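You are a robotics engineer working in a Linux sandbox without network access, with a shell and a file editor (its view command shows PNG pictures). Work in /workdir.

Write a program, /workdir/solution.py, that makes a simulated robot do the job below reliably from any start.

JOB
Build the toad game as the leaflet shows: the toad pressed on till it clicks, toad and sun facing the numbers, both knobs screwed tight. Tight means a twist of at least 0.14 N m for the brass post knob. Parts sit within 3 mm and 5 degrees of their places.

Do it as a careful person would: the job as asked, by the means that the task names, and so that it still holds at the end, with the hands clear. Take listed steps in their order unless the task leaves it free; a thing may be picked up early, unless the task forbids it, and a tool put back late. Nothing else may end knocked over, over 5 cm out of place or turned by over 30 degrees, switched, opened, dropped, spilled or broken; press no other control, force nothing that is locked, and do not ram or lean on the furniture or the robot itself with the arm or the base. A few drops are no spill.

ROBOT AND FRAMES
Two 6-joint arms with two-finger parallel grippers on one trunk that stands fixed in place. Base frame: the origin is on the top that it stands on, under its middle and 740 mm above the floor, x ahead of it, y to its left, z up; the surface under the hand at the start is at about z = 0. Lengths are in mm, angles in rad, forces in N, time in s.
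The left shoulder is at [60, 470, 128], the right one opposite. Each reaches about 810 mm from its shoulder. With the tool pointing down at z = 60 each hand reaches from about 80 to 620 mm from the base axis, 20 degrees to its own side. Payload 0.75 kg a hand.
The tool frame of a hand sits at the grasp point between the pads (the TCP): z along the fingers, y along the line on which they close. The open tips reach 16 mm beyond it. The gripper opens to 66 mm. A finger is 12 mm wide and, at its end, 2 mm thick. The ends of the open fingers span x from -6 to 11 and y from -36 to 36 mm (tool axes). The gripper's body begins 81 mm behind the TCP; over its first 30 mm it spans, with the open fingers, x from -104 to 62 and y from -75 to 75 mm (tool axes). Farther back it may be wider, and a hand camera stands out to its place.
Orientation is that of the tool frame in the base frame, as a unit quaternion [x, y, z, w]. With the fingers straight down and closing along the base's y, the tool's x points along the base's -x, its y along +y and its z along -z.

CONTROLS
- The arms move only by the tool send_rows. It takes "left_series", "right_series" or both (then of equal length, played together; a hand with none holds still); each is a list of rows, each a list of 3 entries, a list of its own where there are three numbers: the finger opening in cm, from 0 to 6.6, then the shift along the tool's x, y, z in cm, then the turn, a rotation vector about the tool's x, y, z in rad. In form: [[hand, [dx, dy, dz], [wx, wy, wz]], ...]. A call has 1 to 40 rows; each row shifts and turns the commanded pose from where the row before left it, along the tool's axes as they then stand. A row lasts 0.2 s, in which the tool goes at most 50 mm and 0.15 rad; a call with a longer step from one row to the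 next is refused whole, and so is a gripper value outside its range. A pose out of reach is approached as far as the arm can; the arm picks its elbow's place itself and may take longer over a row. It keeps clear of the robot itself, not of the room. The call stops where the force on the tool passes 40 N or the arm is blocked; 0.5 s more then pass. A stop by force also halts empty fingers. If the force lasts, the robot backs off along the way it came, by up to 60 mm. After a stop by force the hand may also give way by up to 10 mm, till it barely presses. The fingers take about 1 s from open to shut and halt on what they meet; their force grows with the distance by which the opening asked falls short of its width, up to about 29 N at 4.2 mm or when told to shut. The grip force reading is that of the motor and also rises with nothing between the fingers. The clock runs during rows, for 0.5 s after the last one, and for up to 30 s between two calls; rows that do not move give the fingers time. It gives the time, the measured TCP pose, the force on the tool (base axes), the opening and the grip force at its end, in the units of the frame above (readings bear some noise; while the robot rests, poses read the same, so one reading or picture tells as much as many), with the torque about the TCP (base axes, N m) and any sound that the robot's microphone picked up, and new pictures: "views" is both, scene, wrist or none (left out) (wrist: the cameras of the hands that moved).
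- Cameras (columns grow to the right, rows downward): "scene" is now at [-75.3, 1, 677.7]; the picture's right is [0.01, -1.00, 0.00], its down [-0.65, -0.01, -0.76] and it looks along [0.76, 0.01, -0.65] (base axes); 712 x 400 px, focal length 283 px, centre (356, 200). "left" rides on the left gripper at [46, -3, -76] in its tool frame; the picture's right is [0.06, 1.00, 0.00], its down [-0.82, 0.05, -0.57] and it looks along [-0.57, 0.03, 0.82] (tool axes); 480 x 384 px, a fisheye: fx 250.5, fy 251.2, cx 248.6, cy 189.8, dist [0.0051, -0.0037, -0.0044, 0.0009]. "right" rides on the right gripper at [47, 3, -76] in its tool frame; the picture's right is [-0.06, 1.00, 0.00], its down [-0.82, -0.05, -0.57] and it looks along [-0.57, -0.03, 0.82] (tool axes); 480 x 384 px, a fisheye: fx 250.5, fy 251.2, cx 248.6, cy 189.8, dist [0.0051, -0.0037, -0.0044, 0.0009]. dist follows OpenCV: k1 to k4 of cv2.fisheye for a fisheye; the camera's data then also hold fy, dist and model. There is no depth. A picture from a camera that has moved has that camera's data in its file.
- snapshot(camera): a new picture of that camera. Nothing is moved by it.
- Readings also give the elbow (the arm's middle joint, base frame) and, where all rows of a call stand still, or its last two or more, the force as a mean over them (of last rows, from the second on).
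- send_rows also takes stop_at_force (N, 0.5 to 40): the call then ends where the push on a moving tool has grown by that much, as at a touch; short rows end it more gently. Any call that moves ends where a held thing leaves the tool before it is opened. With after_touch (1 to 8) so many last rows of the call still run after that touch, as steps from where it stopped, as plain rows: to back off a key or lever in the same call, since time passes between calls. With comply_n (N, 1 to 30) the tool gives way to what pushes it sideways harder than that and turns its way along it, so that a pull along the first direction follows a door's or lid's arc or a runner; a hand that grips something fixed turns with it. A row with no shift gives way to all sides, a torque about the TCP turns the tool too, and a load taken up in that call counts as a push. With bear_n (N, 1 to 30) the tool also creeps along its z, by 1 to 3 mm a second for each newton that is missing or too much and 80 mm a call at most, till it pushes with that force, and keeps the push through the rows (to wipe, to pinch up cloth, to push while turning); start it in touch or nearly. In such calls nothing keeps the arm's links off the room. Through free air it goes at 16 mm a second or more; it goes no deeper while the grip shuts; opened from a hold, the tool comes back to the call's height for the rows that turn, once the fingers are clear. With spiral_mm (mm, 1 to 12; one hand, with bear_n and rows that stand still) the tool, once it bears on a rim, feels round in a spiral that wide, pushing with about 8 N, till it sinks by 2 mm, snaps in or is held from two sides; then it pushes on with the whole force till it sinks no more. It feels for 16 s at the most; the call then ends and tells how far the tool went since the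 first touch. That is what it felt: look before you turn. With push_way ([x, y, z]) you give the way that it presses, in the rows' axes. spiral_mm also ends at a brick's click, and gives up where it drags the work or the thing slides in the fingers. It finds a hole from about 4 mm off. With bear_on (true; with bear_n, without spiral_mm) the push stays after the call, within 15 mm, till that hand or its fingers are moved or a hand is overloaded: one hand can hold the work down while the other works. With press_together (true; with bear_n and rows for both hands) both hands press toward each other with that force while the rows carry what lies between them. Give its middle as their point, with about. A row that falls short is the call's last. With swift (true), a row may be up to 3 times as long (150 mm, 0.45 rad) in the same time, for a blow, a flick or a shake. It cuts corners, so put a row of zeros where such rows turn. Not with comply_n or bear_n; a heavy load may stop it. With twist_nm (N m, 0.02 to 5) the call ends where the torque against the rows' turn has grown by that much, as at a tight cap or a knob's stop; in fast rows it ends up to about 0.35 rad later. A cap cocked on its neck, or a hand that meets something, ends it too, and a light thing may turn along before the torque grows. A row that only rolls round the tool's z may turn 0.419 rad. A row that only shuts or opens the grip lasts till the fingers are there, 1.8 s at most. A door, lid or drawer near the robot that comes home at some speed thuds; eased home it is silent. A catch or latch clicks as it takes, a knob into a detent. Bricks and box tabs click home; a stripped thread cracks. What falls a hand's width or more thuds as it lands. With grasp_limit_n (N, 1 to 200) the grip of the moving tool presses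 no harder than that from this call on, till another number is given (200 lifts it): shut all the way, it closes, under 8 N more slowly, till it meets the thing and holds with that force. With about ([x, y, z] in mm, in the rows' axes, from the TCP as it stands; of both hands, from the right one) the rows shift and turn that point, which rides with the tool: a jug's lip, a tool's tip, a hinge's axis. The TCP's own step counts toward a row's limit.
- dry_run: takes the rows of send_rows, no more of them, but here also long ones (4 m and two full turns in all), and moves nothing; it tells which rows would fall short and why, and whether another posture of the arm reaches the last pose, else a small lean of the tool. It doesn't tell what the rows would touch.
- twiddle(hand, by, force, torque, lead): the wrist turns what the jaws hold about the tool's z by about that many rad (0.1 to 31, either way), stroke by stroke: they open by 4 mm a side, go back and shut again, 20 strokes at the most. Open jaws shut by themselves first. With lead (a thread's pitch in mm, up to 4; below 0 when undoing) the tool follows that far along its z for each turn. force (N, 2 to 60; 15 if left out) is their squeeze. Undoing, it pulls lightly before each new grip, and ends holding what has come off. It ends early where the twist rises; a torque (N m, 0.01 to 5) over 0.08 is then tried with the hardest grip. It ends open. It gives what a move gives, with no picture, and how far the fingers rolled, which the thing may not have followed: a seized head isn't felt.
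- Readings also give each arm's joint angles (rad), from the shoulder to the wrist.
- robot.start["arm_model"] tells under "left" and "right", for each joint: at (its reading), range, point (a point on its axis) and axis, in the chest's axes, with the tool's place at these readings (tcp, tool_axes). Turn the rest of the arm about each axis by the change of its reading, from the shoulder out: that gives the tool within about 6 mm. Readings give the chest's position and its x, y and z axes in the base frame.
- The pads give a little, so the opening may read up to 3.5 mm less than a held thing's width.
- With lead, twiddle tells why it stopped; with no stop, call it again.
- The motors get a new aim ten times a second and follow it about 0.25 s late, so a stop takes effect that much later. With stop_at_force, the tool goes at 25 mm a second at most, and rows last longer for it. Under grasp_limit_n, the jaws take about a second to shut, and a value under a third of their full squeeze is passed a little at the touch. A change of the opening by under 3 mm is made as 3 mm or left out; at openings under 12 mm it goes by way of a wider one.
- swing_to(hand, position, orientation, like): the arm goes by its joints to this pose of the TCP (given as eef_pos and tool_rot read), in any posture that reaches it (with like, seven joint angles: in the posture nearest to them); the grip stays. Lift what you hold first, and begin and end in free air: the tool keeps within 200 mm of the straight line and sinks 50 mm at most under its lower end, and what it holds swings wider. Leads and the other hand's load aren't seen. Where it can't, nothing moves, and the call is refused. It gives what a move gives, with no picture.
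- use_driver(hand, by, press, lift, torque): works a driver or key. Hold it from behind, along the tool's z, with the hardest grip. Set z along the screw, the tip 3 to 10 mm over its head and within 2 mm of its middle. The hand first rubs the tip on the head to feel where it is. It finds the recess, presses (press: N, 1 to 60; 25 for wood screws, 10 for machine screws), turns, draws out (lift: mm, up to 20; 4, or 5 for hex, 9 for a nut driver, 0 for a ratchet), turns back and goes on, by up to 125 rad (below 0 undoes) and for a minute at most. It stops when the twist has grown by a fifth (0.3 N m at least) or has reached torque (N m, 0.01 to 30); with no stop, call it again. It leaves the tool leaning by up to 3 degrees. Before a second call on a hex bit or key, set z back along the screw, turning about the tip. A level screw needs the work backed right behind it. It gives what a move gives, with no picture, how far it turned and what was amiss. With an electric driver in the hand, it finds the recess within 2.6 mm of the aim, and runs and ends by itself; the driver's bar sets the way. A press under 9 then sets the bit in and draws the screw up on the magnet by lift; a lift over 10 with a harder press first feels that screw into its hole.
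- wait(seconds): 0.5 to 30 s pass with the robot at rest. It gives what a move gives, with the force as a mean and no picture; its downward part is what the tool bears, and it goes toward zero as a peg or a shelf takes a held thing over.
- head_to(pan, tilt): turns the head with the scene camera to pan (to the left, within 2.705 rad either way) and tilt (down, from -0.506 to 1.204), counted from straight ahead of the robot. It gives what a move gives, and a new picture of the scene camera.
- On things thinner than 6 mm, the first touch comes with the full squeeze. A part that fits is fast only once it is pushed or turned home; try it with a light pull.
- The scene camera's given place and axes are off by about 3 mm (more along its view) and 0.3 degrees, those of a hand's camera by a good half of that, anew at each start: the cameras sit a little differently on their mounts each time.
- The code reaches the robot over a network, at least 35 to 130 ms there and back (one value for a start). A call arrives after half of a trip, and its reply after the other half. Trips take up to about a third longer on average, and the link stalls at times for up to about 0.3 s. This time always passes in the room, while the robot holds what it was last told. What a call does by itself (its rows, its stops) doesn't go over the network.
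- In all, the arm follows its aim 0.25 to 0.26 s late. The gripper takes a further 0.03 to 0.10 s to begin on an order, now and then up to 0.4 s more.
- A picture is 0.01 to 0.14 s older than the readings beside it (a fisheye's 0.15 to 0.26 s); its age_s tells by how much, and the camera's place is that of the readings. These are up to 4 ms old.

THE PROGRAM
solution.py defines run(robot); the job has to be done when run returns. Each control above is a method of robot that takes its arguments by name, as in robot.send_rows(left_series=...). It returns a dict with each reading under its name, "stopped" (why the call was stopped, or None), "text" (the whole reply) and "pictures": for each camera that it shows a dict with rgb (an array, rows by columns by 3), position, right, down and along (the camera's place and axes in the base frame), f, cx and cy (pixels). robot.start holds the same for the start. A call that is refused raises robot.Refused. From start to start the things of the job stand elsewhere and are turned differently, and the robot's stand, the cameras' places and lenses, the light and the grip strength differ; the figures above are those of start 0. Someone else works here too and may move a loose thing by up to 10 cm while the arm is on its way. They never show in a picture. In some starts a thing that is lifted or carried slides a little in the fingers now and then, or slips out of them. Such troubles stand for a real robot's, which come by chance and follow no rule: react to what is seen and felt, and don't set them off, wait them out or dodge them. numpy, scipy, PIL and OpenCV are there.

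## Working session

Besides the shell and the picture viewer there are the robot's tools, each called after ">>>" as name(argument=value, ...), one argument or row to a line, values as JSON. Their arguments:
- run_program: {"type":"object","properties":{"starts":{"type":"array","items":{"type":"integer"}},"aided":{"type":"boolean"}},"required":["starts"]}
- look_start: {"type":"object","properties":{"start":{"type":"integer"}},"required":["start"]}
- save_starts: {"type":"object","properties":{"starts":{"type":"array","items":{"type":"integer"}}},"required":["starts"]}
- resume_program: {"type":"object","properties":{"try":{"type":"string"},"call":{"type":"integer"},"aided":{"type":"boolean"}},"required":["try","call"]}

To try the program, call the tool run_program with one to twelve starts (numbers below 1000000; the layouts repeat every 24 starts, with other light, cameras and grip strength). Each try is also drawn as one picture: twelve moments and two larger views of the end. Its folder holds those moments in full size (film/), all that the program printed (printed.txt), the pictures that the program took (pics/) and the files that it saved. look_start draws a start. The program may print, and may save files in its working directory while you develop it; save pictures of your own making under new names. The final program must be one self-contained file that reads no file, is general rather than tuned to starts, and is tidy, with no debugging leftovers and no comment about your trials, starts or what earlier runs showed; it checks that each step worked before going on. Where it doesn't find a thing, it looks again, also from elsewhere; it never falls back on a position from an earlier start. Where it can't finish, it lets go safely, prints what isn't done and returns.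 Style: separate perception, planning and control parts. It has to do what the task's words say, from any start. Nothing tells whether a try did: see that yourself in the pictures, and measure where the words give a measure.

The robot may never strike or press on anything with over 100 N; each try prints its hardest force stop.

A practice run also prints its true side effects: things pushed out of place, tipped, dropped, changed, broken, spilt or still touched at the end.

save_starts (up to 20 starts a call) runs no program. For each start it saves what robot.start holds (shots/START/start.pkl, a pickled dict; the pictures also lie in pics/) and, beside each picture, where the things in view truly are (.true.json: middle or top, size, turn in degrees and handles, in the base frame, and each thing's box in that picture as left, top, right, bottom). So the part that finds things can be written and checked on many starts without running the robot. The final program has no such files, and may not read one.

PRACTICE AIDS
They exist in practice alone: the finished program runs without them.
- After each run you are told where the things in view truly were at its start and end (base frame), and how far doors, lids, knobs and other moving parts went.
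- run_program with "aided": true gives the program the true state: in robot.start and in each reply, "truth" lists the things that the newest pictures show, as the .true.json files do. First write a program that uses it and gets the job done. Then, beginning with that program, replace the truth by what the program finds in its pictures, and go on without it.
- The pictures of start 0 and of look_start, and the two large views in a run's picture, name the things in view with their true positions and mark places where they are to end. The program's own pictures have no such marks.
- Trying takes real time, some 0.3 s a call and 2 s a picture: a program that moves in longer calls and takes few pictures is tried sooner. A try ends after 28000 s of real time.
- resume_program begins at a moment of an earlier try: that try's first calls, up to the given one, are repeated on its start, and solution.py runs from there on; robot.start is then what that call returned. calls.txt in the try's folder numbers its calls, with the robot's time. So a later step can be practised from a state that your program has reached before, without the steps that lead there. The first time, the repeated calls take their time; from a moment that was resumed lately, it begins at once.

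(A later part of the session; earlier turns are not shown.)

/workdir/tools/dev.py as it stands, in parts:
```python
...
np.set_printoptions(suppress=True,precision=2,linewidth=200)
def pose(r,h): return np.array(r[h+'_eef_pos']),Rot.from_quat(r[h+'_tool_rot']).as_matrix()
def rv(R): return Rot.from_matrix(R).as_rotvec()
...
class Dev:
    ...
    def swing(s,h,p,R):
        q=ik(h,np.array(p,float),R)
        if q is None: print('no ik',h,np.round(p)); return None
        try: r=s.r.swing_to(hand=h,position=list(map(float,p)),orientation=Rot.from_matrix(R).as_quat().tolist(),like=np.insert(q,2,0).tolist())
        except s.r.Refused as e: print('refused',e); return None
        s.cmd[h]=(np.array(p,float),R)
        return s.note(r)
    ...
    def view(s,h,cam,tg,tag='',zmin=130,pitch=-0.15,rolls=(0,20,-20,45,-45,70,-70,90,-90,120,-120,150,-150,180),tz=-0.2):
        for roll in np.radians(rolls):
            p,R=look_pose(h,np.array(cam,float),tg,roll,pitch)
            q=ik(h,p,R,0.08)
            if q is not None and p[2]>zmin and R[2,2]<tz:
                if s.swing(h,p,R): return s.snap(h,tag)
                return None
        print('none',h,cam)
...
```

View /workdir/view/a.png

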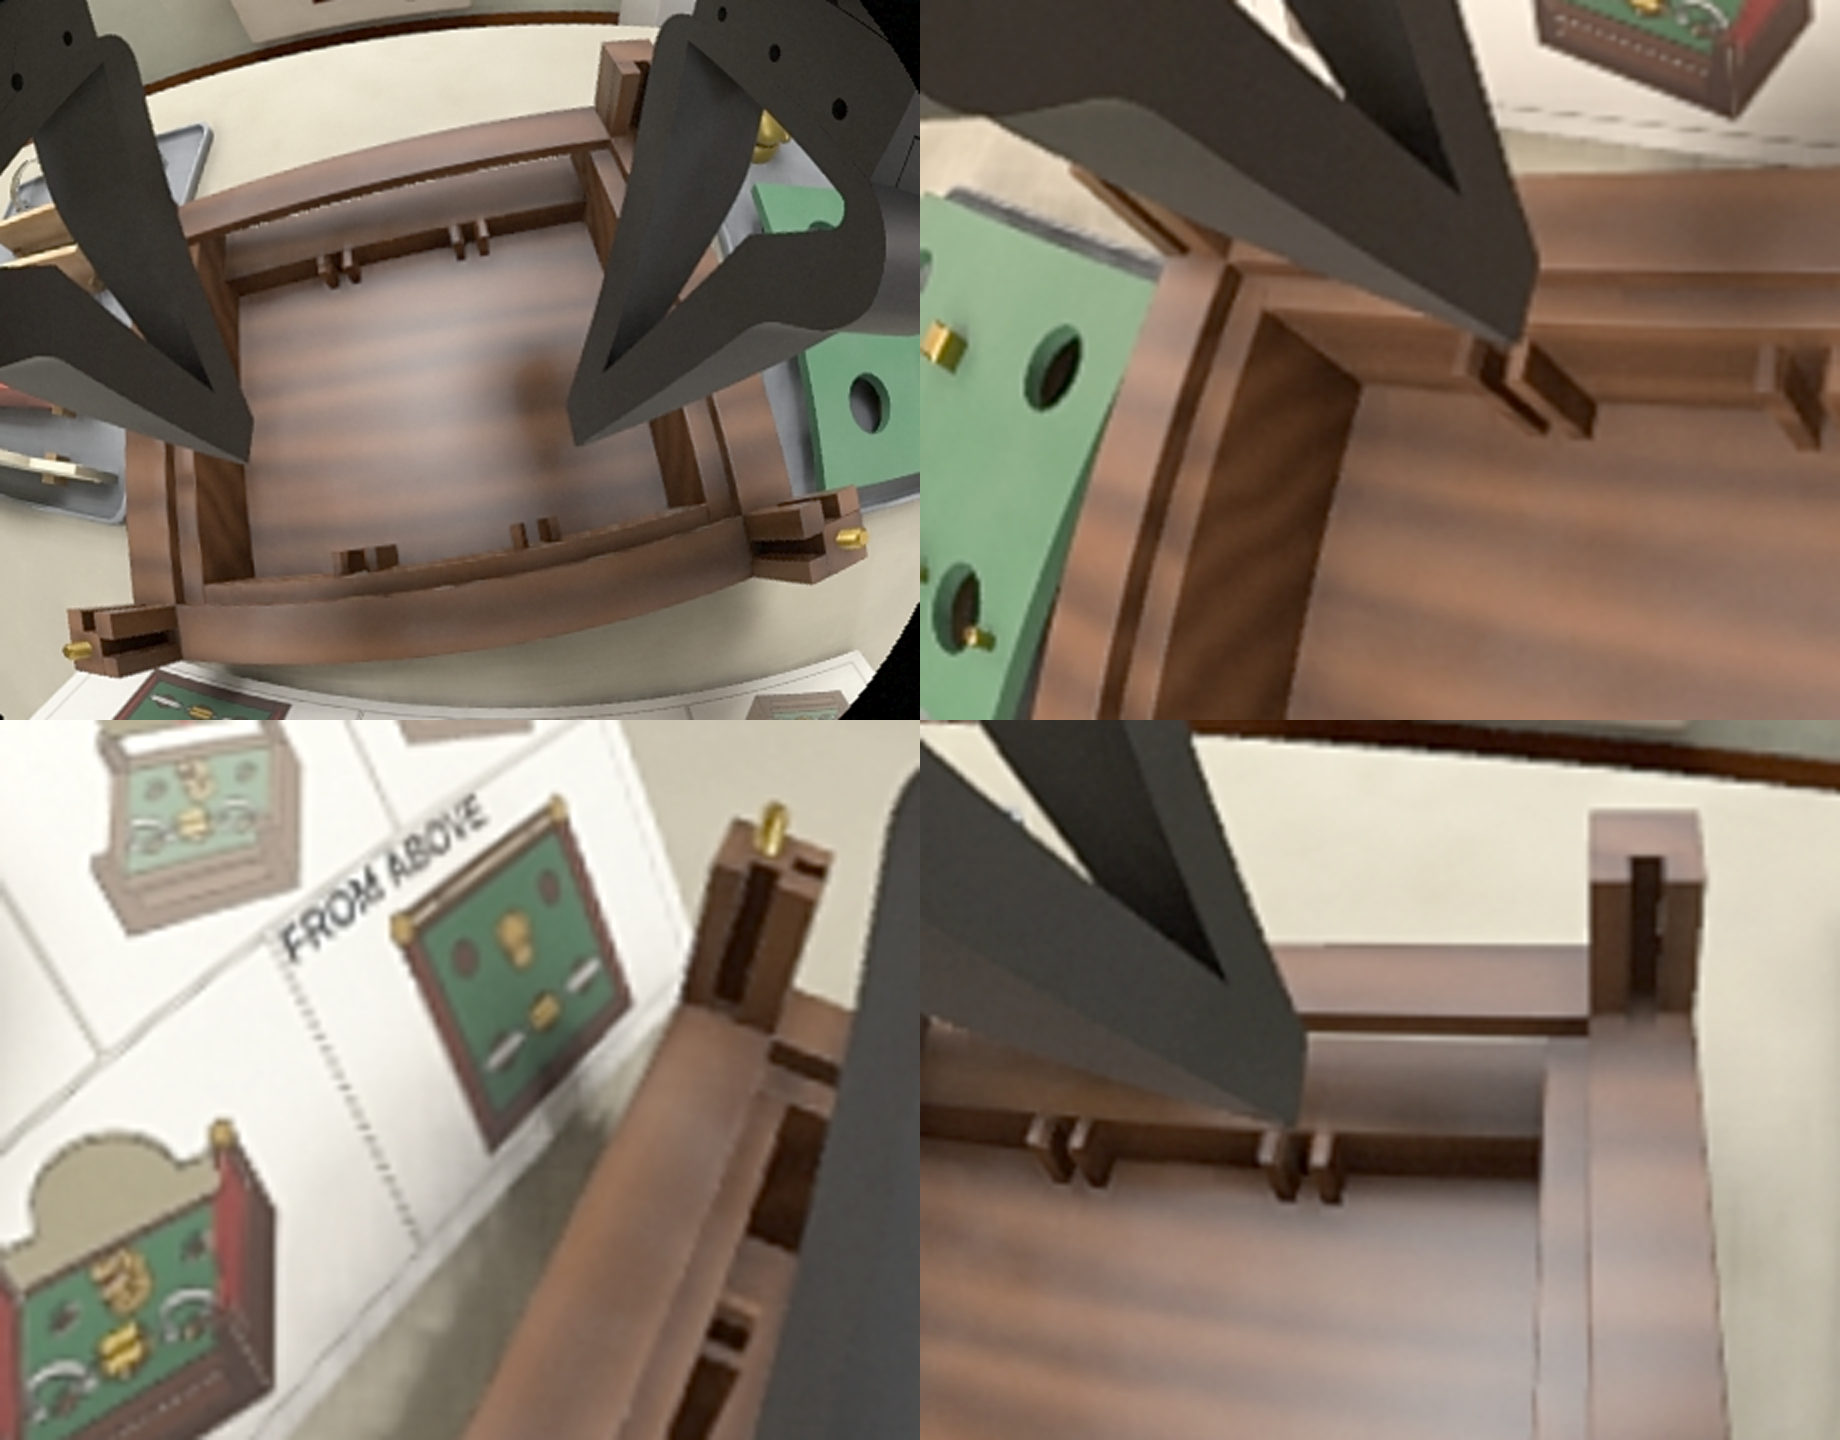

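```bash
mkdir -p /workdir/src && cd /workdir && cat > src/a_geometry.py <<'E'
import itertools
import math

import cv2
import numpy as np
from scipy import ndimage
from scipy.spatial import ConvexHull
from scipy.spatial.transform import Rotation

# =============================================================================
# GEOMETRY: poses are 4 x 4 matrices, lengths are mm, angles rad
# =============================================================================
DEG = math.pi / 180
EX, EY, EZ = np.eye(3)


def unit(v):
    v = np.asarray(v, float)
    return v / np.maximum(np.linalg.norm(v, axis=-1, keepdims=True), 1e-12)


def norm(v):
    return float(np.linalg.norm(v))


def wrap(angle, period=2 * math.pi):
    return (angle + period / 2) % period - period / 2


def pose(rotation=None, position=None):
    T = np.eye(4)
    if rotation is not None:
        T[:3, :3] = rotation
    if position is not None:
        T[:3, 3] = position
    return T


def shift(x=0.0, y=0.0, z=0.0):
    return pose(position=(x, y, z))


def rotation(vector):
    return cv2.Rodrigues(np.asarray(vector, float).reshape(3, 1))[0]


def rotvec(R):
    return Rotation.from_matrix(R[:3, :3]).as_rotvec()


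def turn(axis, angle):
    return pose(rotation(np.asarray(axis, float) * angle))


def flat(x, y, yaw, z=0.0):
    """An upright pose."""
    return shift(x, y, z) @ turn(EZ, yaw)


def inv(T):
    return pose(T[:3, :3].T, -T[:3, :3].T @ T[:3, 3])


def apply(T, points):
    return np.asarray(points, float) @ T[:3, :3].T + T[:3, 3]


def moved(T, vector):
    """T shifted along the axes of the frame that it is given in."""
    return pose(T[:3, :3], T[:3, 3] + vector)


def yaw_of(T):
    return math.atan2(T[1, 0] - T[0, 1], T[0, 0] + T[1, 1])


def tilt_of(T):
    return math.acos(np.clip(T[2, 2], -1, 1))


def step_pose(step):
    """The pose of a small step: three shifts, then a rotation vector."""
    return pose(rotation(step[3:]), step[:3])


def step_between(A, B):
    """The step, in the axes of A, that leads from A to B."""
    D = inv(A) @ B
    return np.r_[D[:3, 3], rotvec(D)]


def blend(A, B, share):
    return A @ step_pose(step_between(A, B) * share)


def gap_between(A, B):
    step = step_between(A, B)
    return norm(step[:3]), norm(step[3:])


class Solid:
    """A convex body, given by its corners."""

    def __init__(self, corners, colour, edges=True):
        self.corners = np.asarray(corners, float)
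        self.colour, self.has_edges = colour, edges
        self.hull = ConvexHull(self.corners)
        _, first = np.unique(self.hull.equations.round(4) + 0.0, axis=0, return_index=True)
        self.planes = self.hull.equations[first]
        self.centre = (self.corners.min(0) + self.corners.max(0)) / 2
        self.radius = np.linalg.norm(self.corners - self.centre, axis=1).max()

    def depth(self, points):
        """Below zero inside; outside, a lower bound of the distance."""
        return (points @ self.planes[:, :3].T + self.planes[:, 3]).max(-1)

    def creases(self):
        """Each edge as its two ends and the normals of its two faces."""
        hull = self.hull
        for i, others in enumerate(hull.neighbors):
            for k, j in enumerate(others):
                a, b = hull.equations[i, :3], hull.equations[j, :3]
                if i < j and a @ b < 0.9999:
                    p, q = self.corners[np.delete(hull.simplices[i], k)]
                    yield p, q, a, b

    def skin(self, spacing):
        """Points spread evenly over the faces, with their normals."""
        a, b, c = self.corners[self.hull.simplices].transpose(1, 0, 2)
        area = np.cumsum(np.linalg.norm(np.cross(b - a, c - a), axis=1) / 2)
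        k = np.arange(int(area[-1] / spacing ** 2) + 1)
        face = np.searchsorted(area, (k + 0.5) / len(k) * area[-1])
        u, v = np.sqrt((0.5 + k * 0.7548777) % 1)[:, None], ((0.5 + k * 0.5698403) % 1)[:, None]
        return (1 - u) * a[face] + u * (1 - v) * b[face] + u * v * c[face], self.hull.equations[face, :3]

    def crossing(self, eye, rays):
        """Where the rays eye + t * ray enter and leave."""
        slope = rays @ self.planes[:, :3].T
        height = self.planes[:, :3] @ eye + self.planes[:, 3]
        t = -height / np.where(np.abs(slope) < 1e-9, 1e-9, slope)
        entering = slope <= -1e-9
        return np.where(entering, t, -np.inf).max(1), np.where(entering, np.inf, t).min(1)


def box(xs, ys, zs, colour, **options):
    return Solid(list(itertools.product(xs, ys, zs)), colour, **options)


def prism(outline, ys, colour, **options):
    """A convex outline in x and z, drawn out along y."""
    return Solid([(x, y, z) for x, z in outline for y in ys], colour, **options)


def ring(radius, sides):
    angles = np.arange(sides) * 2 * math.pi / sides
    return radius * np.c_[np.cos(angles), np.sin(angles)]


def lathe(profile, colour, place=None, sides=20, **options):
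    """A convex body of revolution about z; the profile lists radius and height."""
    corners = [(x, y, z) for radius, z in profile for x, y in ring(radius, sides)]
    return Solid(corners if place is None else apply(place, corners), colour, **options)


def ellipsoid(radii, colour, place):
    profile = [(math.cos(a), math.sin(a)) for a in np.linspace(-1.35, 1.35, 8)]
    return lathe(profile, colour, place @ pose(np.diag(radii)), sides=16)


class Shape:
    """A thing made of convex solids, with the points that vision and planning work on.

    Edge points have a direction and two face normals; a soft edge shows only as an outline.
    Holes are round and go through along z: x, y, radius, bottom, top.
    """

    def __init__(self, solids, spacing=2.0, holes=(), symmetries=()):
        self.solids, self.holes, self.spacing = solids, holes, spacing
        self.symmetries = [np.eye(4), *symmetries]
        self.corners = np.vstack([solid.corners for solid in solids])
        self.low, self.high = self.corners.min(0), self.corners.max(0)
        self.centre = (self.low + self.high) / 2
        self.radius = np.linalg.norm(self.corners - self.centre, axis=1).max()
        self._sample_edges()
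        self._sample_skin()

    def depth(self, points):
        depth = np.min([solid.depth(points) for solid in self.solids], axis=0)
        for x, y, radius, _, _ in self.holes:
            depth = np.maximum(depth, radius - np.hypot(points[:, 0] - x, points[:, 1] - y))
        return depth

    def _sample_edges(self):
        rows = [np.zeros((0, 13))]
        for solid in self.solids:
            for p, q, a, b in solid.creases() if solid.has_edges else ():
                count = max(1, round(norm(q - p) / self.spacing))
                along = (np.arange(count)[:, None] + 0.5) / count
                rest = np.r_[unit(q - p), a, b, norm(q - p) / count]
                rows.append(np.c_[p + along * (q - p), np.tile(rest, (count, 1))])
        rows = np.vstack(rows)
        point, a, b = rows[:, :3], rows[:, 6:9], rows[:, 9:12]
        across = unit(a - b)
        beside_a, beside_b = (self.depth(point + 0.1 * n + 0.2 * side * across) < 0 for n, side in ((a, 1), (b, -1)))
        beyond = self.depth(point + 0.15 * unit(a + b)) < 0
        free = ~beside_a & ~beside_b & ~beyond
        inner = beyond & (beside_a != beside_b)
        rows[inner & beside_a, 6:9] = rows[inner & beside_a, 9:12]
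        rows[inner & beside_b, 9:12] = rows[inner & beside_b, 6:9]
        soft = np.sum(a * b, axis=1) > math.cos(35 * DEG)
        rows = np.c_[rows, soft & free][free | inner]
        for x, y, radius, _, top in self.holes:
            out = np.c_[ring(1, round(6.3 * radius / self.spacing)), np.zeros(round(6.3 * radius / self.spacing))]
            rest = np.tile([self.spacing, 0], (len(out), 1))
            rows = np.vstack([rows, np.c_[out * radius + (x, y, top), np.cross(EZ, out), np.tile(EZ, (len(out), 1)), -out, rest]])
        self.point, self.direction, self.normal_a, self.normal_b = (rows[:, k:k + 3] for k in (0, 3, 6, 9))
        self.length, self.soft = rows[:, 12], rows[:, 13] > 0

    def _sample_skin(self):
        parts = [(*solid.skin(2 * self.spacing), solid.colour) for solid in self.solids]
        points, normals = np.vstack([p[0] for p in parts]), np.vstack([p[1] for p in parts])
        colours = np.concatenate([[p[2]] * len(p[0]) for p in parts])
        outer = (self.depth(points + 0.2 * normals) > 0) & (self.depth(points - 0.2 * normals) < 0)
        self.skin, self.skin_normal, self.skin_colour = points[outer], normals[outer], colours[outer]

    def hit(self, eye, rays):
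        """The least t at which each ray eye + t * ray meets the shape; inf where it misses."""
        nearest = np.full(len(rays), np.inf)
        squares = np.sum(rays * rays, axis=1)
        for solid in self.solids:
            offset = solid.centre - eye
            near = np.flatnonzero(offset @ offset - (rays @ offset) ** 2 / squares < solid.radius ** 2)
            if len(near):
                enter, leave = solid.crossing(eye, rays[near])
                met = (enter < leave) & (leave > 0)
                nearest[near[met]] = np.minimum(nearest[near[met]], enter[met])
        return nearest
E
cat > src/c_vision.py <<'E'
# =============================================================================
# PERCEPTION: pictures, and models fitted to their edges and colours
# =============================================================================
class Picture:
    """One picture with its lens; points are given in the camera's frame (right, down, along)."""

    def __init__(self, data):
        self.rgb = np.asarray(data["rgb"])
        self.height, self.width = self.rgb.shape[:2]
        self.focal = np.array([data["f"], data.get("fy", data["f"])], float)
        self.middle = np.array([data["cx"], data["cy"]], float) - 0.5
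        self.lens = np.asarray(data["dist"], float) if data.get("model") == "fisheye" else None
        axes = Rotation.from_matrix(np.c_[data["right"], data["down"], data["along"]]).as_matrix()
        self.reported = pose(axes, data["position"])
        tone = np.sqrt(self.rgb.astype(np.float32) / 255 + 0.02)
        self.tone = cv2.GaussianBlur(tone, (0, 0), 0.6)

    def _bend(self, angle):
        k, square = self.lens, angle * angle
        return angle * (1 + square * (k[0] + square * (k[1] + square * (k[2] + square * k[3]))))

    def project(self, points):
        if self.lens is None:
            return points[..., :2] / np.maximum(points[..., 2:], 1.0) * self.focal + self.middle
        side = np.maximum(np.hypot(points[..., 0], points[..., 1]), 1e-9)
        bent = self._bend(np.minimum(np.arctan2(side, points[..., 2]), 1.7))
        return points[..., :2] * (bent / side)[..., None] * self.focal + self.middle

    def rays(self, pixels):
        plane = (np.asarray(pixels, float) - self.middle) / self.focal
        if self.lens is None:
            return unit(np.concatenate([plane, np.ones_like(plane[..., :1])], axis=-1))
        bent = np.maximum(np.linalg.norm(plane, axis=-1, keepdims=True), 1e-9)
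        angle = bent.copy()
        for _ in range(4):
            angle += bent - self._bend(angle)
        return np.concatenate([plane / bent * np.sin(angle), np.cos(angle)], axis=-1)

    def slopes(self, points):
        """How the pixels change with the points: n x 2 x 3."""
        here = self.project(points)
        return np.stack([(self.project(points + 0.01 * axis) - here) / 0.01 for axis in np.eye(3)], axis=-1)

    def contains(self, pixels, margin=3):
        inside = np.all((pixels >= margin) & (pixels <= np.array([self.width, self.height]) - 1 - margin), axis=-1)
        if self.lens is None:
            return inside
        return inside & (np.linalg.norm(pixels - self.middle, axis=-1) < 262 - margin)


def lookup(image, pixels):
    """The image at the pixels (... x 2), interpolated."""
    grid = pixels.reshape(-1, 2).astype(np.float32)
    count = len(grid)
    grid = np.resize(grid, (count // 512 + 1, 512, 2)) if count else np.zeros((1, 512, 2), np.float32)
    values = cv2.remap(image, grid, None, cv2.INTER_LINEAR, borderMode=cv2.BORDER_REPLICATE)
    return values.reshape(-1, *image.shape[2:])[:count].reshape(pixels.shape[:-1] + image.shape[2:])


class Link:
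    """A pose that a fit may change, tied to its first value with the given spreads in its own axes."""

    def __init__(self, T, spread_mm=None, spread_deg=None):
        self.T, self.prior = T.copy(), T.copy()
        self.fixed = spread_mm is None
        if not self.fixed:
            spread = np.r_[np.broadcast_to(spread_mm, 3), np.broadcast_to(spread_deg, 3) * DEG]
            self.stiffness = np.diag(1 / spread ** 2)
            self.covariance = np.diag(spread ** 2)


def chain_pose(chain):
    T = np.eye(4)
    for link in chain:
        T = T @ link.T
    return T


class Item:
    """A shape at the end of a chain of links; with weight 0 it only hides other things."""

    def __init__(self, shape, chain, weight=1.0):
        self.shape, self.chain, self.weight = shape, list(chain), weight

    @property
    def T(self):
        return chain_pose(self.chain)


class View:
    """A picture, the chain of links to its camera, and the items that it shows."""

    def __init__(self, picture, chain, items=(), blind=None):
        self.picture, self.chain, self.items, self.blind = picture, list(chain), list(items), blind

    @property
    def T(self):
        return chain_pose(self.chain)

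    def pixels(self, points):
        return self.picture.project(apply(inv(self.T), points))

    def in_sight(self, item, points):
        """Which of the item's points (in its own frame) the picture shows."""
        T, camera = item.T, self.T
        world = apply(T, points)
        local = apply(inv(camera), world)
        pixels = self.picture.project(local)
        shown = self.picture.contains(pixels) & (local[:, 2] > 5)
        if self.blind is not None:
            shown &= lookup(self.blind, pixels) == 0
        for other in self.items:
            index, back = np.flatnonzero(shown), inv(other.T)
            eye = apply(back, camera[:3, 3])
            shown[index] = other.shape.hit(eye, apply(back, world[index]) - eye) > 1 - 0.6 / norm(camera[:3, 3] - T[:3, 3])
        return shown

    def edges(self, item):
        """The item's visible edge points: their index and the number of pixels that each stands for."""
        shape = item.shape
        to_camera = inv(self.T) @ item.T
        sight = unit(inv(to_camera)[:3, 3] - shape.point)
        a, b = np.sum(sight * shape.normal_a, axis=1), np.sum(sight * shape.normal_b, axis=1)
        index = np.flatnonzero(np.where(shape.soft, a * b < 0, (a > 0) | (b > 0)))
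        index = index[self.in_sight(item, shape.point[index] + 0.1 * (shape.normal_a[index] + shape.normal_b[index]))]
        ends = [self.picture.project(apply(to_camera, shape.point[index] + k * shape.direction[index])) for k in (0, 1)]
        return index, np.linalg.norm(ends[1] - ends[0], axis=1) * shape.length[index]


class EdgeMatch:
    """The edges of a picture that lie near the edge points of one item."""
    CANDIDATES = 4

    def __init__(self, view, item, reach):
        self.view, self.item = view, item
        self.index, self.span = view.edges(item)
        self.points = item.shape.point[self.index]
        to_camera = inv(view.T) @ item.T
        self.origin = view.picture.project(apply(to_camera, self.points))
        tangent = unit(view.picture.project(apply(to_camera, self.points + item.shape.direction[self.index])) - self.origin)
        self.normal = np.c_[-tangent[:, 1], tangent[:, 0]]
        offsets = np.arange(-reach - 1.5, reach + 1.6, 0.5)
        line = self.origin[:, None] + offsets[:, None] * self.normal[:, None]
        profile = sum(lookup(view.picture.tone, line + k * tangent[:, None]) for k in (-1.5, 0, 1.5)) / 3
        slope = np.sqrt(np.mean((profile[:, 2:] - profile[:, :-2]) ** 2, axis=2))
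        before, here, after = slope[:, :-2], slope[:, 1:-1], slope[:, 2:]
        strength = np.where((here > before) & (here >= after), here, 0)
        place = offsets[2:-2] + 0.25 * (before - after) / np.minimum(before - 2 * here + after, -1e-9)
        best = np.argsort(-strength, axis=1)[:, :self.CANDIDATES]
        strength = np.take_along_axis(strength, best, 1)
        self.offset = np.where(strength > 0, np.take_along_axis(place, best, 1), 0)
        self.trust = strength ** 2 / (strength ** 2 + 0.012 ** 2) * np.sqrt(np.minimum(strength / 0.05, 1))

    def residuals(self, spread):
        """For each point: the way to the edge in pixels, how much it counts, and the point in the camera's frame."""
        local = apply(inv(self.view.T) @ self.item.T, self.points)
        misses = self.offset - np.sum((self.view.picture.project(local) - self.origin) * self.normal, axis=1)[:, None]
        shares = self.trust * np.exp(-0.5 * (misses / spread) ** 2)
        total = shares.sum(1)
        return (shares * misses).sum(1) / (total + 1e-9), total / (total + 0.15), local

    def support(self):
        """The share of the item's visible edges that the picture bears out."""
        return float(self.residuals(0.8)[1] @ self.span / max(self.span.sum(), 1e-9)) / 0.87


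def link_slopes(chain, sign, world, pull, columns, jacobian):
    """Adds how the residuals change with each free link of a chain."""
    T = np.eye(4)
    for link in chain:
        T = T @ link.T
        if not link.fixed:
            rows = np.c_[pull @ T[:3, :3], np.cross(world - T[:3, 3], pull) @ T[:3, :3]]
            jacobian[:, columns[link]:columns[link] + 6] += sign * rows


def fit(views, spreads=(3.0, 1.8, 1.0, 0.7)):
    """Moves all free links so that the items' edges meet those in the pictures; returns the matches."""
    chains = [view.chain for view in views] + [item.chain for view in views for item in view.items]
    links = list(dict.fromkeys(link for chain in chains for link in chain if not link.fixed))
    columns = {link: 6 * k for k, link in enumerate(links)}
    for spread in spreads:
        matches = [EdgeMatch(view, item, math.ceil(2.5 * spread)) for view in views for item in view.items if item.weight]
        for _ in range(4):
            hessian, push = np.zeros((6 * len(links),) * 2), np.zeros(6 * len(links))
            for link, k in columns.items():
                hessian[k:k + 6, k:k + 6] = link.stiffness
                push[k:k + 6] = link.stiffness @ step_between(link.T, link.prior)
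            for match in matches:
                miss, share, local = match.residuals(spread)
                camera = match.view.T
                pull = np.einsum("ni,nij->nj", match.normal, match.view.picture.slopes(local)) @ camera[:3, :3].T
                jacobian = np.zeros((len(miss), len(push)))
                link_slopes(match.item.chain, 1, apply(camera, local), pull, columns, jacobian)
                link_slopes(match.view.chain, -1, apply(camera, local), pull, columns, jacobian)
                weighted = jacobian.T * (match.item.weight * share * match.span / (10 * spread ** 2))
                hessian += weighted @ jacobian
                push += weighted @ miss
            covariance = np.linalg.inv(hessian)
            step = covariance @ push
            for link, k in columns.items():
                link.T = link.T @ step_pose(step[k:k + 6])
                link.covariance = covariance[k:k + 6, k:k + 6]
    return matches
E
cat > tools/mv.py <<'E'
import sys,pickle,json,glob
exec(open('/workdir/src/a_geometry.py').read()); exec(open('/workdir/src/c_vision.py').read())
np.set_printoptions(suppress=True,precision=2,linewidth=200)
def tool_of(st,h): return pose(Rotation.from_quat(st[h+'_tool_rot']).as_matrix(),st[h+'_eef_pos'])
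def draw(view,s=2,rot=True,gamma=0.75,roi=None,items=None,col=(0,255,255)):
    im=(255*(view.picture.rgb[:,:,::-1]/255.)**gamma).astype(np.uint8)
    im=cv2.resize(im,None,fx=s,fy=s,interpolation=cv2.INTER_CUBIC)
    for it in items or view.items:
        if not it.weight and items is None: continue
        idx,_=view.edges(it)
        for u in view.pixels(apply(it.T,it.shape.point[idx])):
            x,y=np.round((u+0.5)*s-0.5).astype(int)
            if 0<=x<im.shape[1]-1 and 0<=y<im.shape[0]-1: im[y:y+1+(s>3),x:x+1+(s>3)]=col
    if roi is not None:
        x,y,w,h=[int(v) for v in roi]; o=np.zeros((h*s,w*s,3),np.uint8); x=max(x,0);y=max(y,0); c=im[y*s:(y+h)*s,x*s:(x+w)*s]; o[:c.shape[0],:c.shape[1]]=c; im=o
    return im[::-1,::-1].copy() if rot else im
def montage(ims,cols,f='/workdir/view/a.png',labels=None):
    h=max(i.shape[0] for i in ims); w=max(i.shape[1] for i in ims); rows=(len(ims)+cols-1)//cols
    M=np.zeros((rows*h,cols*w,3),np.uint8)
    for k,i in enumerate(ims):
        M[k//cols*h:k//cols*h+i.shape[0],k%cols*w:k%cols*w+i.shape[1]]=i
        if labels: cv2.putText(M,str(labels[k]),(k%cols*w+4,k//cols*h+14),cv2.FONT_HERSHEY_SIMPLEX,0.5,(0,255,0),1)
    cv2.imwrite(f,M)
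def pnp(pic,T0,obj,px):
    from scipy.optimize import least_squares
    f=lambda s:(pic.project(apply(inv(T0@step_pose(s)),obj))-px).ravel()
    r=least_squares(f,np.zeros(6),x_scale=[1,1,1,.01,.01,.01]); return T0@step_pose(r.x),r.fun
def onplane(pic,T,px,axis,val):
    r=pic.rays(px)@T[:3,:3].T; t=(val-T[axis,3])/r[...,axis]; return T[:3,3]+t[...,None]*r
E
cat > tools/m1.py <<'E'
exec(open('/workdir/tools/mv.py').read())
L=pickle.load(open('runs/005_start22/log.pkl','rb'))
print([ (i,l['cam']) for i,l in enumerate(L)])
C=flat(449,-47,100*DEG)
# picture 096 -> index 16
pic=Picture(L[16]['pic']); T=inv(C)@pic.reported
def px(x,y,x0=20,y0=20,s=2): return np.array([479-(x0+(x+0.5)/s-0.5),383-(y0+(y+0.5)/s-0.5)])
print(T)
for name,p,z in [('floor FL',(240,295),8),('floor FR',(587,222),8),('floor BL',(254,577),8),('backpost L outer-back top',(76,672),105),('L outer front',(67,609),105),('R outer back',(868,562),105),('R outer front',(853,488),105),('FR post top outer',(650,40),95),('FR inner',(602,42),95),('wall BL inner',(177,604),60),('wall BR inner',(745,517),60),('wall FR in',(612,138),60)]:
    print(name,onplane(pic,T,px(*p),2,z))
E
python3 tools/m1.py
```

```text
[(0, 'scene'), (1, 'left'), (2, 'left'), (3, 'left'), (4, 'left'), (5, 'left'), (6, 'left'), (7, 'left'), (8, 'left'), (9, 'left'), (10, 'left'), (11, 'left'), (12, 'left'), (13, 'right'), (14, 'right'), (15, 'right'), (16, 'right'), (17, 'right'), (18, 'right'), (19, 'right'), (20, 'right'), (21, 'right'), (22, 'right'), (23, 'right'), (24, 'right')]
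[[  0.97  -0.2    0.1  -24.8 ]
 [ -0.16  -0.93  -0.34  66.11]
 [  0.17   0.32  -0.93 243.1 ]
 [  0.     0.     0.     1.  ]]
floor FL [103.06 -76.76   8.  ]
floor FR [-99.85 -72.95   8.  ]
floor BL [105.97  81.93   8.  ]
backpost L outer-back top [141.58 114.4  105.  ]
L outer front [140.84  88.72 105.  ]
R outer back [-135.17  114.15  105.  ]
R outer front [-133.66   88.87  105.  ]
FR post top outer [-139.37 -116.53   95.  ]
FR inner [-114.47 -117.76   95.  ]
wall BL inner [118.05  89.55  60.  ]
wall BR inner [-113.36   90.48   60.  ]
wall FR in [-111.38  -86.36   60.  ]
```

```bash
cd /workdir && cat >> tools/mv.py <<'E'
def edge_maps(pic):
    g=cv2.GaussianBlur(pic.tone,(0,0),0.7)
    gx,gy=cv2.Sobel(g,cv2.CV_32F,1,0,scale=1/8),cv2.Sobel(g,cv2.CV_32F,0,1,scale=1/8)
    xx,xy,yy=(gx*gx).mean(2),(gx*gy).mean(2),(gy*gy).mean(2)
    m2=xx+yy; ang=0.5*np.arctan2(2*xy,xx-yy); st=m2/(m2+0.012**2)
    out=[]
    for k in range(8):
        r=(st*np.cos(ang-k*np.pi/8)**8).astype(np.float32)
        out.append(cv2.GaussianBlur(r,(0,0),1.2)-cv2.GaussianBlur(r,(0,0),6))
    return np.array(out)
def rot_search(view,link,rng=7,top=5):
    pic=view.picture; M=edge_maps(pic); P=[];D=[];W=[]
    for it in view.items:
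        if not it.weight: continue
        idx,span=view.edges(it); Tc=inv(view.T)@it.T
        P.append(apply(Tc,it.shape.point[idx])); D.append(it.shape.direction[idx]@Tc[:3,:3].T); W.append(span)
    P,D,W=np.vstack(P),np.vstack(D),np.concatenate(W)
    k=np.random.default_rng(0).choice(len(P),300,p=W/W.sum()); P,D=P[k],D[k]
    t=pic.project(P+D)-pic.project(P); b=np.round((np.arctan2(t[:,1],t[:,0])+np.pi/2)/(np.pi/8)).astype(int)%8
    a=np.arange(-rng,rng+.1,0.5)*DEG; c=np.arange(-rng,rng+.1,1.5)*DEG
    G=np.array(list(itertools.product(a,a,c))); Rs=Rotation.from_rotvec(G).as_matrix()
    u=pic.project(np.einsum('nj,kji->kni',P,Rs)).round().astype(int)
    sc=M[b,np.clip(u[...,1],0,pic.height-1),np.clip(u[...,0],0,pic.width-1)].mean(1).reshape(len(a),len(a),len(c))
    pk=np.flatnonzero(sc==ndimage.maximum_filter(sc,3)); pk=pk[np.argsort(-sc.ravel()[pk])[:top]]
    T0=link.T.copy(); cam=view.T; best=None
    for k in pk:
        link.T=cam@pose(Rs[k])@inv(cam)@T0
        ms=fit([view],(4,3,2,1.2,0.8)); s=np.mean([m.support() for m in ms])
        if best is None or s>best[0]: best=(s,link.T.copy())
    link.T=best[1]; return best[0]
def finger_mask(pic):
    rgb=cv2.GaussianBlur(pic.rgb,(0,0),1.2).astype(float); mx=rgb.max(2); mn=rgb.min(2)
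    m=((mx<95)&((mx-mn)<0.22*mx+3)).astype(np.uint8)
    m=cv2.morphologyEx(m,cv2.MORPH_OPEN,np.ones((5,5),np.uint8))
    n,lab=cv2.connectedComponents(m); keep=np.isin(lab,[lab[340,60],lab[340,430],lab[250,100],lab[250,390]])&(lab>0)
    return keep.astype(np.uint8)
def common_mask(pics):
    m=np.mean([finger_mask(p) for p in pics],0)>0.6
    return cv2.dilate(m.astype(np.uint8),np.ones((7,7),np.uint8))
E
cat > tools/m2.py <<'E'
exec(open('/workdir/tools/mv.py').read())
import time
L=pickle.load(open('runs/005_start22/log.pkl','rb'))[1:]
P=dict(X=134,Y=110,xi=110,yi=86,xl=102,yl=78,yf=86,yfr=88,zf=8,zw=66,zl=58,zb=107,zp=96,zlow=28,zrail=54,gx0=118.6,gx1=125.4,gy0=94.6,gy1=101.4,gxd=118,gyd=94,gydf=94,r0=26,r1=29.5,r2=37.5,r3=41,ryb=68,ryf=70,zrb=40,zrf=28)
P['yf']=78
def cab(p):
    globals().update(p); S=[box((-xl,xl),(-yf,yl),(0,zf),'wood'),box((-X,X),(yi,Y),(0,zw),'wood'),box((-xi,xi),(yl,yi),(0,zl),'wood'),
       box((-xi,xi),(-Y,-yf),(0,zlow),'wood'),box((-xi,xi),(-Y,-yfr),(zrail,zw),'wood')]
    for s in (1,-1):
        b=lambda x,y,z:S.append(box((s*x[0],s*x[1]),y,z,'wood'))
        b((xi,X),(-Y,yi),(0,zw)); b((xl,xi),(-yfr,yl),(0,zl))
        b((xi,gx0),(yi,gy0),(zw,zb)); b((gx1,X),(yi,gyd),(zw,zb)); b((gxd,X),(gyd,Y),(zw,zb)); b((xi,gxd),(gy1,Y),(zw,zb))
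        b((xi,gx0),(-gydf,-yi),(zw,zp)); b((gx1,X),(-gydf,-yi),(zw,zp)); b((xi,X),(-Y,-gydf),(zw,zp))
        for r in ((r0,r1),(r2,r3)): b(r,(ryb,yl),(zf,zrb)); b(r,(-yf,-ryf),(zf,zrf))
    return Shape(S,2.0)
try: P.update(json.load(open('view/cabp.json')))
except Exception: pass
sh=cab(P); C=Link(flat(449,-47,100*DEG))
pics=[Picture(l['pic']) for l in L]
masks={h:common_mask([p for p,l in zip(pics,L) if l['cam']==h]) for h in ('left','right')}
pickle.dump(masks,open('view/masks22.pkl','wb'))
V=[View(p,[Link(p.reported,20,5)],[Item(sh,[C])],masks[l['cam']]) for p,l in zip(pics,L)]
if __name__=='__main__':
  for i,v in enumerate(V):
    t=time.time(); s=rot_search(v,v.chain[0]); d=v.T@inv(v.picture.reported)
    print(i,round(s,2),v.T[:3,3]-v.picture.reported[:3,3],rotvec(d)/DEG,round(time.time()-t,1))
  pickle.dump([v.T for v in V],open('view/cabposes.pkl','wb'))
  montage([draw(V[i]) for i in (3,8,15,19)],2)
E
python3 tools/m2.py
```

```text
0 0.85 [-4.58 -1.73  0.32] [-3.37 -0.08  1.91] 1.0
1 0.85 [ 2.08 -2.1   6.71] [-1.97  0.85  2.92] 0.8
2 0.84 [-4.95 -1.55  2.22] [-3.54  0.15  1.62] 0.9
3 0.75 [-0.11  0.19  3.58] [-2.11  0.61  3.08] 0.8
4 0.81 [-5.44 -2.26 -0.17] [-2.89 -0.5   2.52] 0.7
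5 0.81 [-6.85 -1.28 -1.4 ] [-3.44 -0.74  1.56] 0.9
6 0.8 [-0.22 -2.45  1.95] [-2.64 -0.15  1.81] 0.7
7 0.75 [-0.43 -3.38  6.33] [-1.28  0.19  3.  ] 0.7
8 0.77 [-5.87 -2.75  4.23] [-2.08 -0.43  2.35] 0.8
9 0.73 [-3.24  2.14  2.71] [-2.19 -0.33  2.56] 0.7
10 0.82 [-2.52 -2.96  2.81] [-2.46  0.49  2.63] 0.8
11 0.79 [-4.75 -0.62  1.86] [-1.35 -0.39  3.14] 0.8
12 0.86 [4.83 2.73 1.76] [-0.76 -0.41 -0.48] 0.8
13 0.85 [1.6  1.8  0.37] [-0.47 -0.73  0.04] 0.8
14 0.82 [ 1.62  1.79 -1.24] [-0.2  -0.92 -0.3 ] 0.8
15 0.83 [-0.86  1.51 -1.14] [-0.68 -1.19 -0.03] 0.8
16 0.88 [3.03 5.78 3.35] [-0.61 -0.88  0.01] 0.8
17 0.75 [-2.63 -0.77 -2.83] [-0.43 -2.11 -0.19] 0.7
18 0.82 [3.9  2.95 3.37] [-1.07 -0.03  0.51] 0.6
19 0.81 [1.43 5.26 1.43] [-1.65 -0.52 -0.46] 0.7
20 0.81 [-2.31  2.28 -0.67] [ 0.12 -1.88 -0.21] 0.7
21 0.76 [-6.03  4.66 -2.33] [-1.27 -1.72  0.28] 0.6
22 0.78 [3.87 3.14 0.45] [-0.65 -0.49  0.06] 0.7
23 0.79 [1.93 5.12 1.92] [-1.35 -1.28 -0.11] 0.7
```

View /workdir/view/a.png

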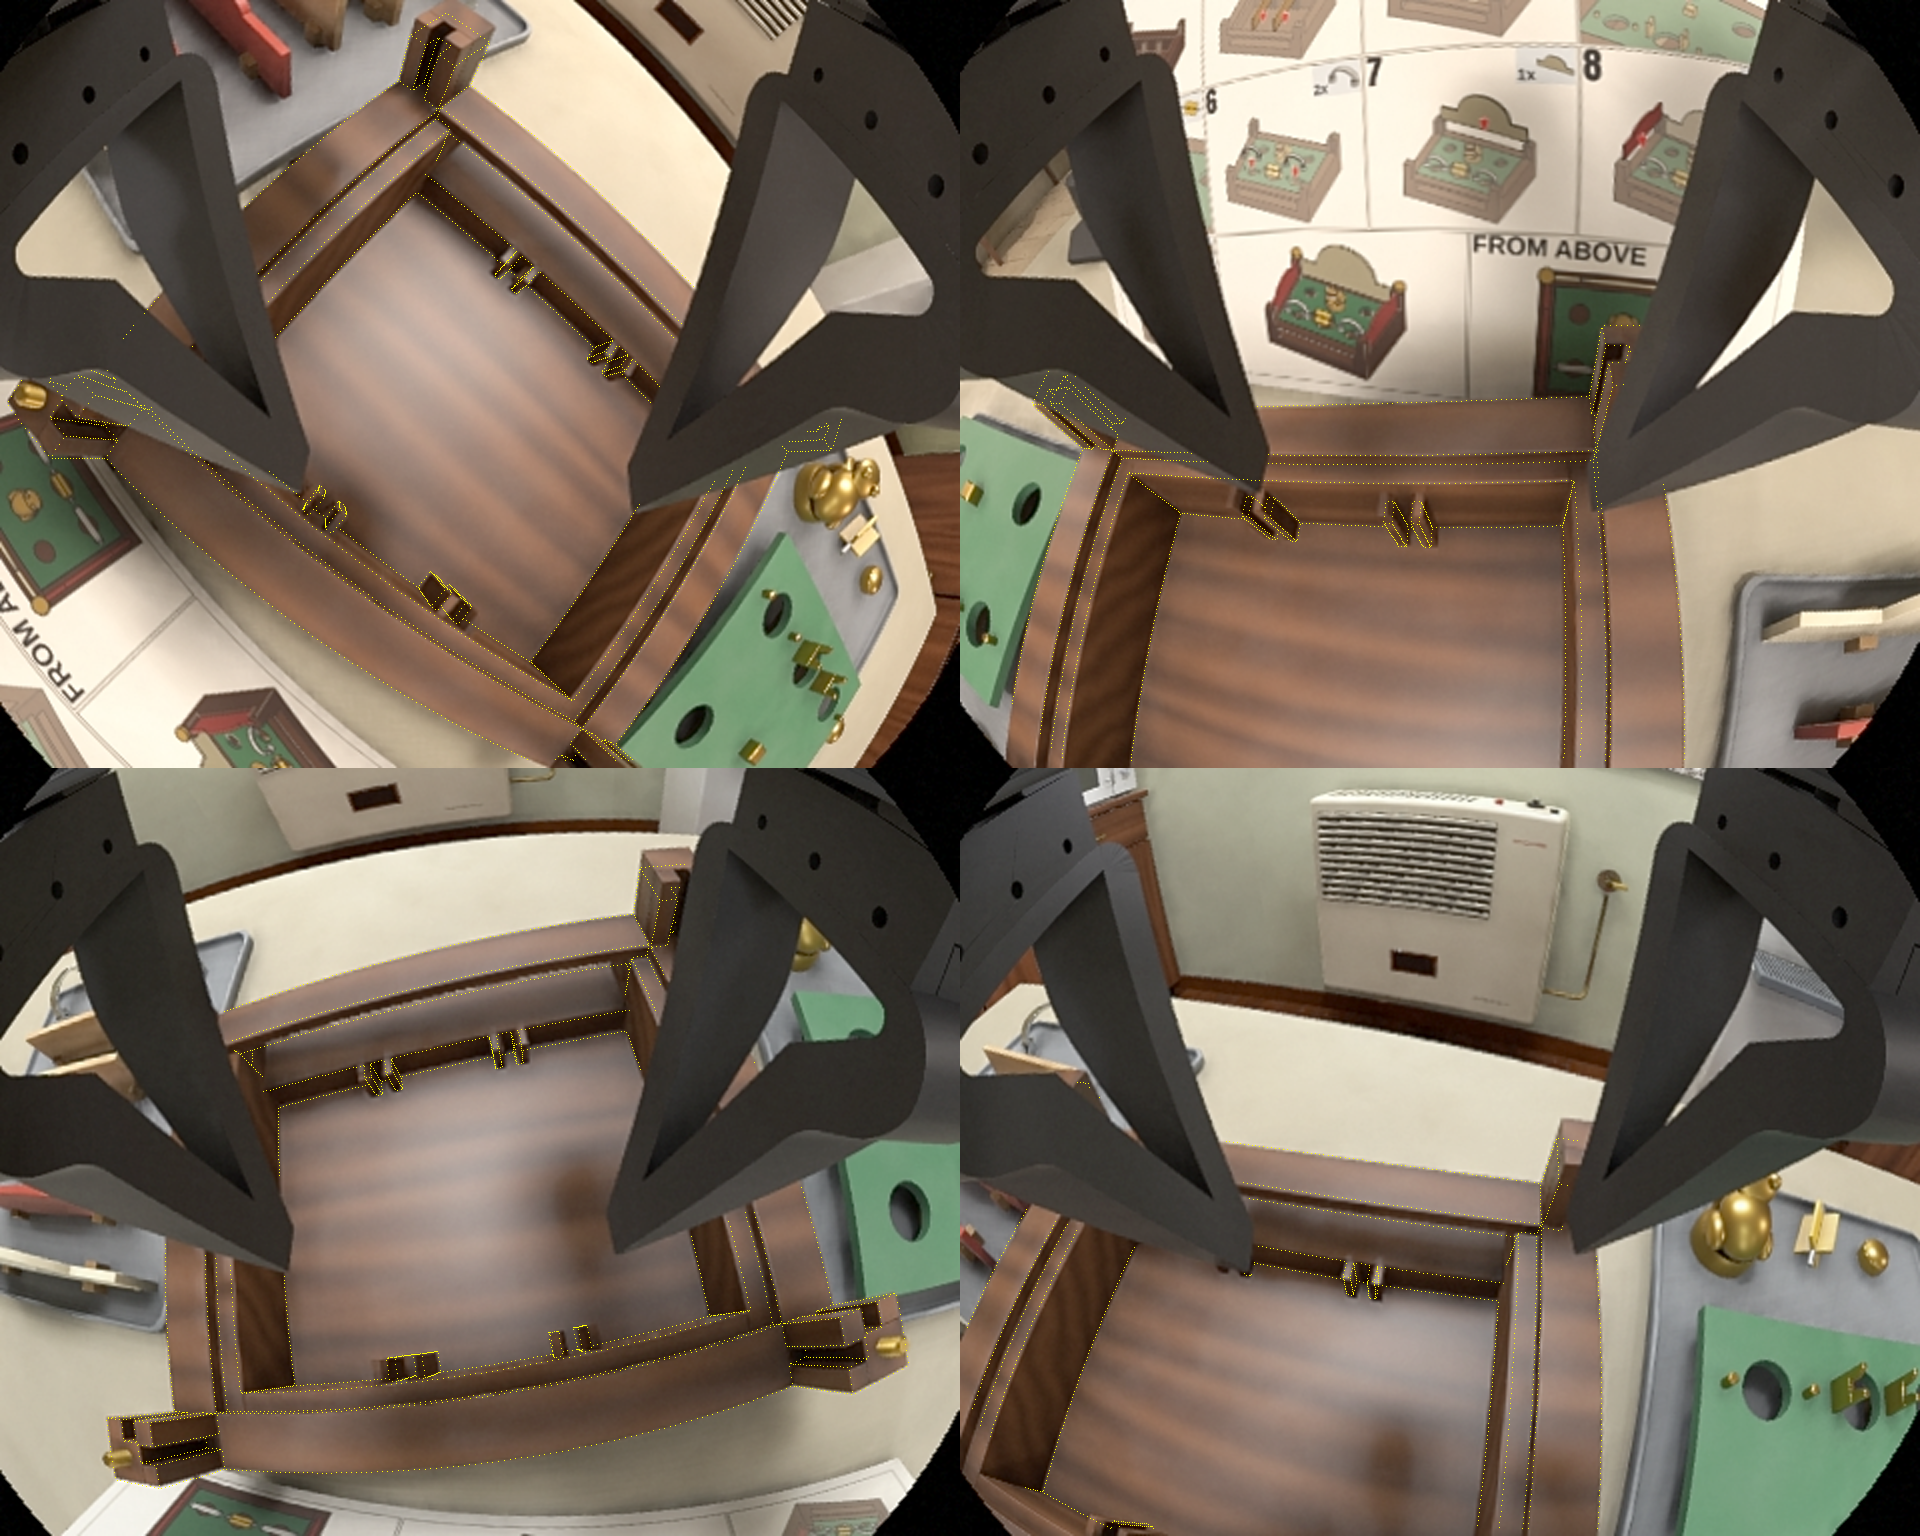

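```bash
cd /workdir && cat >> tools/mv.py <<'E'
def bundle(V,build,P,free,spreads,extra=(),verbose=True):
    """joint fit of links and of shape parameters; build(P)->Shape replaces the shape of items whose .tag is set"""
    chains=[v.chain for v in V]+[i.chain for v in V for i in v.items]
    links=list(dict.fromkeys(l for c in chains for l in c if not l.fixed)); col={l:6*k for k,l in enumerate(links)}; n=6*len(links); N=n+len(free)
    from scipy.spatial import cKDTree
    for sp in spreads:
        sh=build(P); Dp=[]
        for k in free:
            Q=dict(P); Q[k]+=0.01; s2=build(Q); d,j=cKDTree(s2.point).query(sh.point)
            dd=(s2.point[j]-sh.point)/0.01; dd[d>0.05]=0; Dp.append(dd)
        Dp=np.array(Dp)
        H=np.zeros((N,N)); g=np.zeros(N); H[n:,n:]=np.eye(len(free))/9
        for l,k in col.items(): H[k:k+6,k:k+6]=l.stiffness; g[k:k+6]=l.stiffness@step_between(l.T,l.prior)
        ee=[]
        for v in V:
            for it in v.items:
                if getattr(it,'tag',0): it.shape=sh
        for v in V:
            for it in v.items:
                if not it.weight: continue
                m=EdgeMatch(v,it,math.ceil(2.5*sp)); miss,share,local=m.residuals(sp); cam=v.T
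                if not len(miss): continue
                pull=np.einsum('ni,nij->nj',m.normal,v.picture.slopes(local))@cam[:3,:3].T
                J=np.zeros((len(miss),N)); link_slopes(it.chain,1,apply(cam,local),pull,col,J); link_slopes(v.chain,-1,apply(cam,local),pull,col,J)
                if getattr(it,'tag',0): J[:,n:]=np.einsum('knj,nj->nk',Dp[:,m.index],pull@it.T[:3,:3])
                W=J.T*(share*m.span*it.weight/(10*sp**2)); H+=W@J; g+=W@miss; ee.append((np.sqrt((share*miss**2).sum()/share.sum()),m.support()))
        C=np.linalg.inv(H); st=C@g
        for l,k in col.items(): l.T=l.T@step_pose(st[k:k+6])
        for k,d in zip(free,st[n:]): P[k]+=float(d)
    sh=build(P)
    for v in V:
        for it in v.items:
            if getattr(it,'tag',0): it.shape=sh
    if verbose: print('rms,support',np.mean(ee,0),' '.join('%s=%.2f(%.2f)'%(k,P[k],s) for k,s in zip(free,np.sqrt(np.diag(C)[n:]))))
E
cat > tools/m3.py <<'E'
src=open('/workdir/tools/m2.py').read().split("if __name__")[0]; exec(src)
masks={h:cv2.dilate(m,np.ones((9,9),np.uint8)) for h,m in masks.items()}
for v,T,l in zip(V,pickle.load(open('view/cabposes.pkl','rb')),L): v.chain[0].T=T; v.items[0].tag=1; v.blind=masks[l['cam']]
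if len(sys.argv)>1: P.update(eval('dict(%s)'%sys.argv[1]))
free=[k for k in P if k not in ('X',)]
bundle(V,cab,P,free,[1.5,1.5,1.2,1,1,0.8,0.8,0.7,0.7,0.7])
json.dump(P,open('view/cabp.json','w')); pickle.dump([v.T for v in V],open('view/cabposes.pkl','wb'))
def around(v,p,w=80,s=6):
    u=v.pixels(apply(C.T,[p]))[0]; return draw(v,s,roi=(u[0]-w/2,u[1]-w/2,w,w))
montage([around(V[3],(122,-98,90)),around(V[15],(122,98,90)),around(V[15],(-122,98,90)),around(V[18],(-122,-98,80)),around(V[15],(33,-75,20)),around(V[8],(33,75,30)),around(V[16],(122,98,90)),around(V[4],(122,98,100)),around(V[20],(33,75,30)),around(V[6],(122,-98,80)),around(V[5],(122,-98,80)),around(V[7],(-100,-85,40))],4)
E
python3 tools/m3.py zp=106,zb=106,zrb=48,zrf=28,zlow=27
```

```text
rms,support [0.38 0.91] Y=110.14(0.05) xi=110.40(0.04) yi=86.39(0.05) xl=100.17(0.04) yl=77.96(0.05) yf=77.91(0.07) yfr=86.41(0.06) zf=9.66(0.52) zw=64.49(0.52) zl=56.78(0.52) zb=104.78(0.54) zp=104.74(0.54) zlow=29.07(0.53) zrail=57.63(0.53) gx0=118.67(0.08) gx1=125.63(0.08) gy0=95.85(0.11) gy1=102.74(0.10) gxd=117.05(0.15) gyd=94.21(0.15) gydf=94.21(0.20) r0=26.01(0.07) r1=30.59(0.07) r2=39.72(0.08) r3=39.82(0.08) ryb=68.45(0.07) ryf=68.14(0.10) zrb=49.08(0.54) zrf=28.96(0.54)
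```

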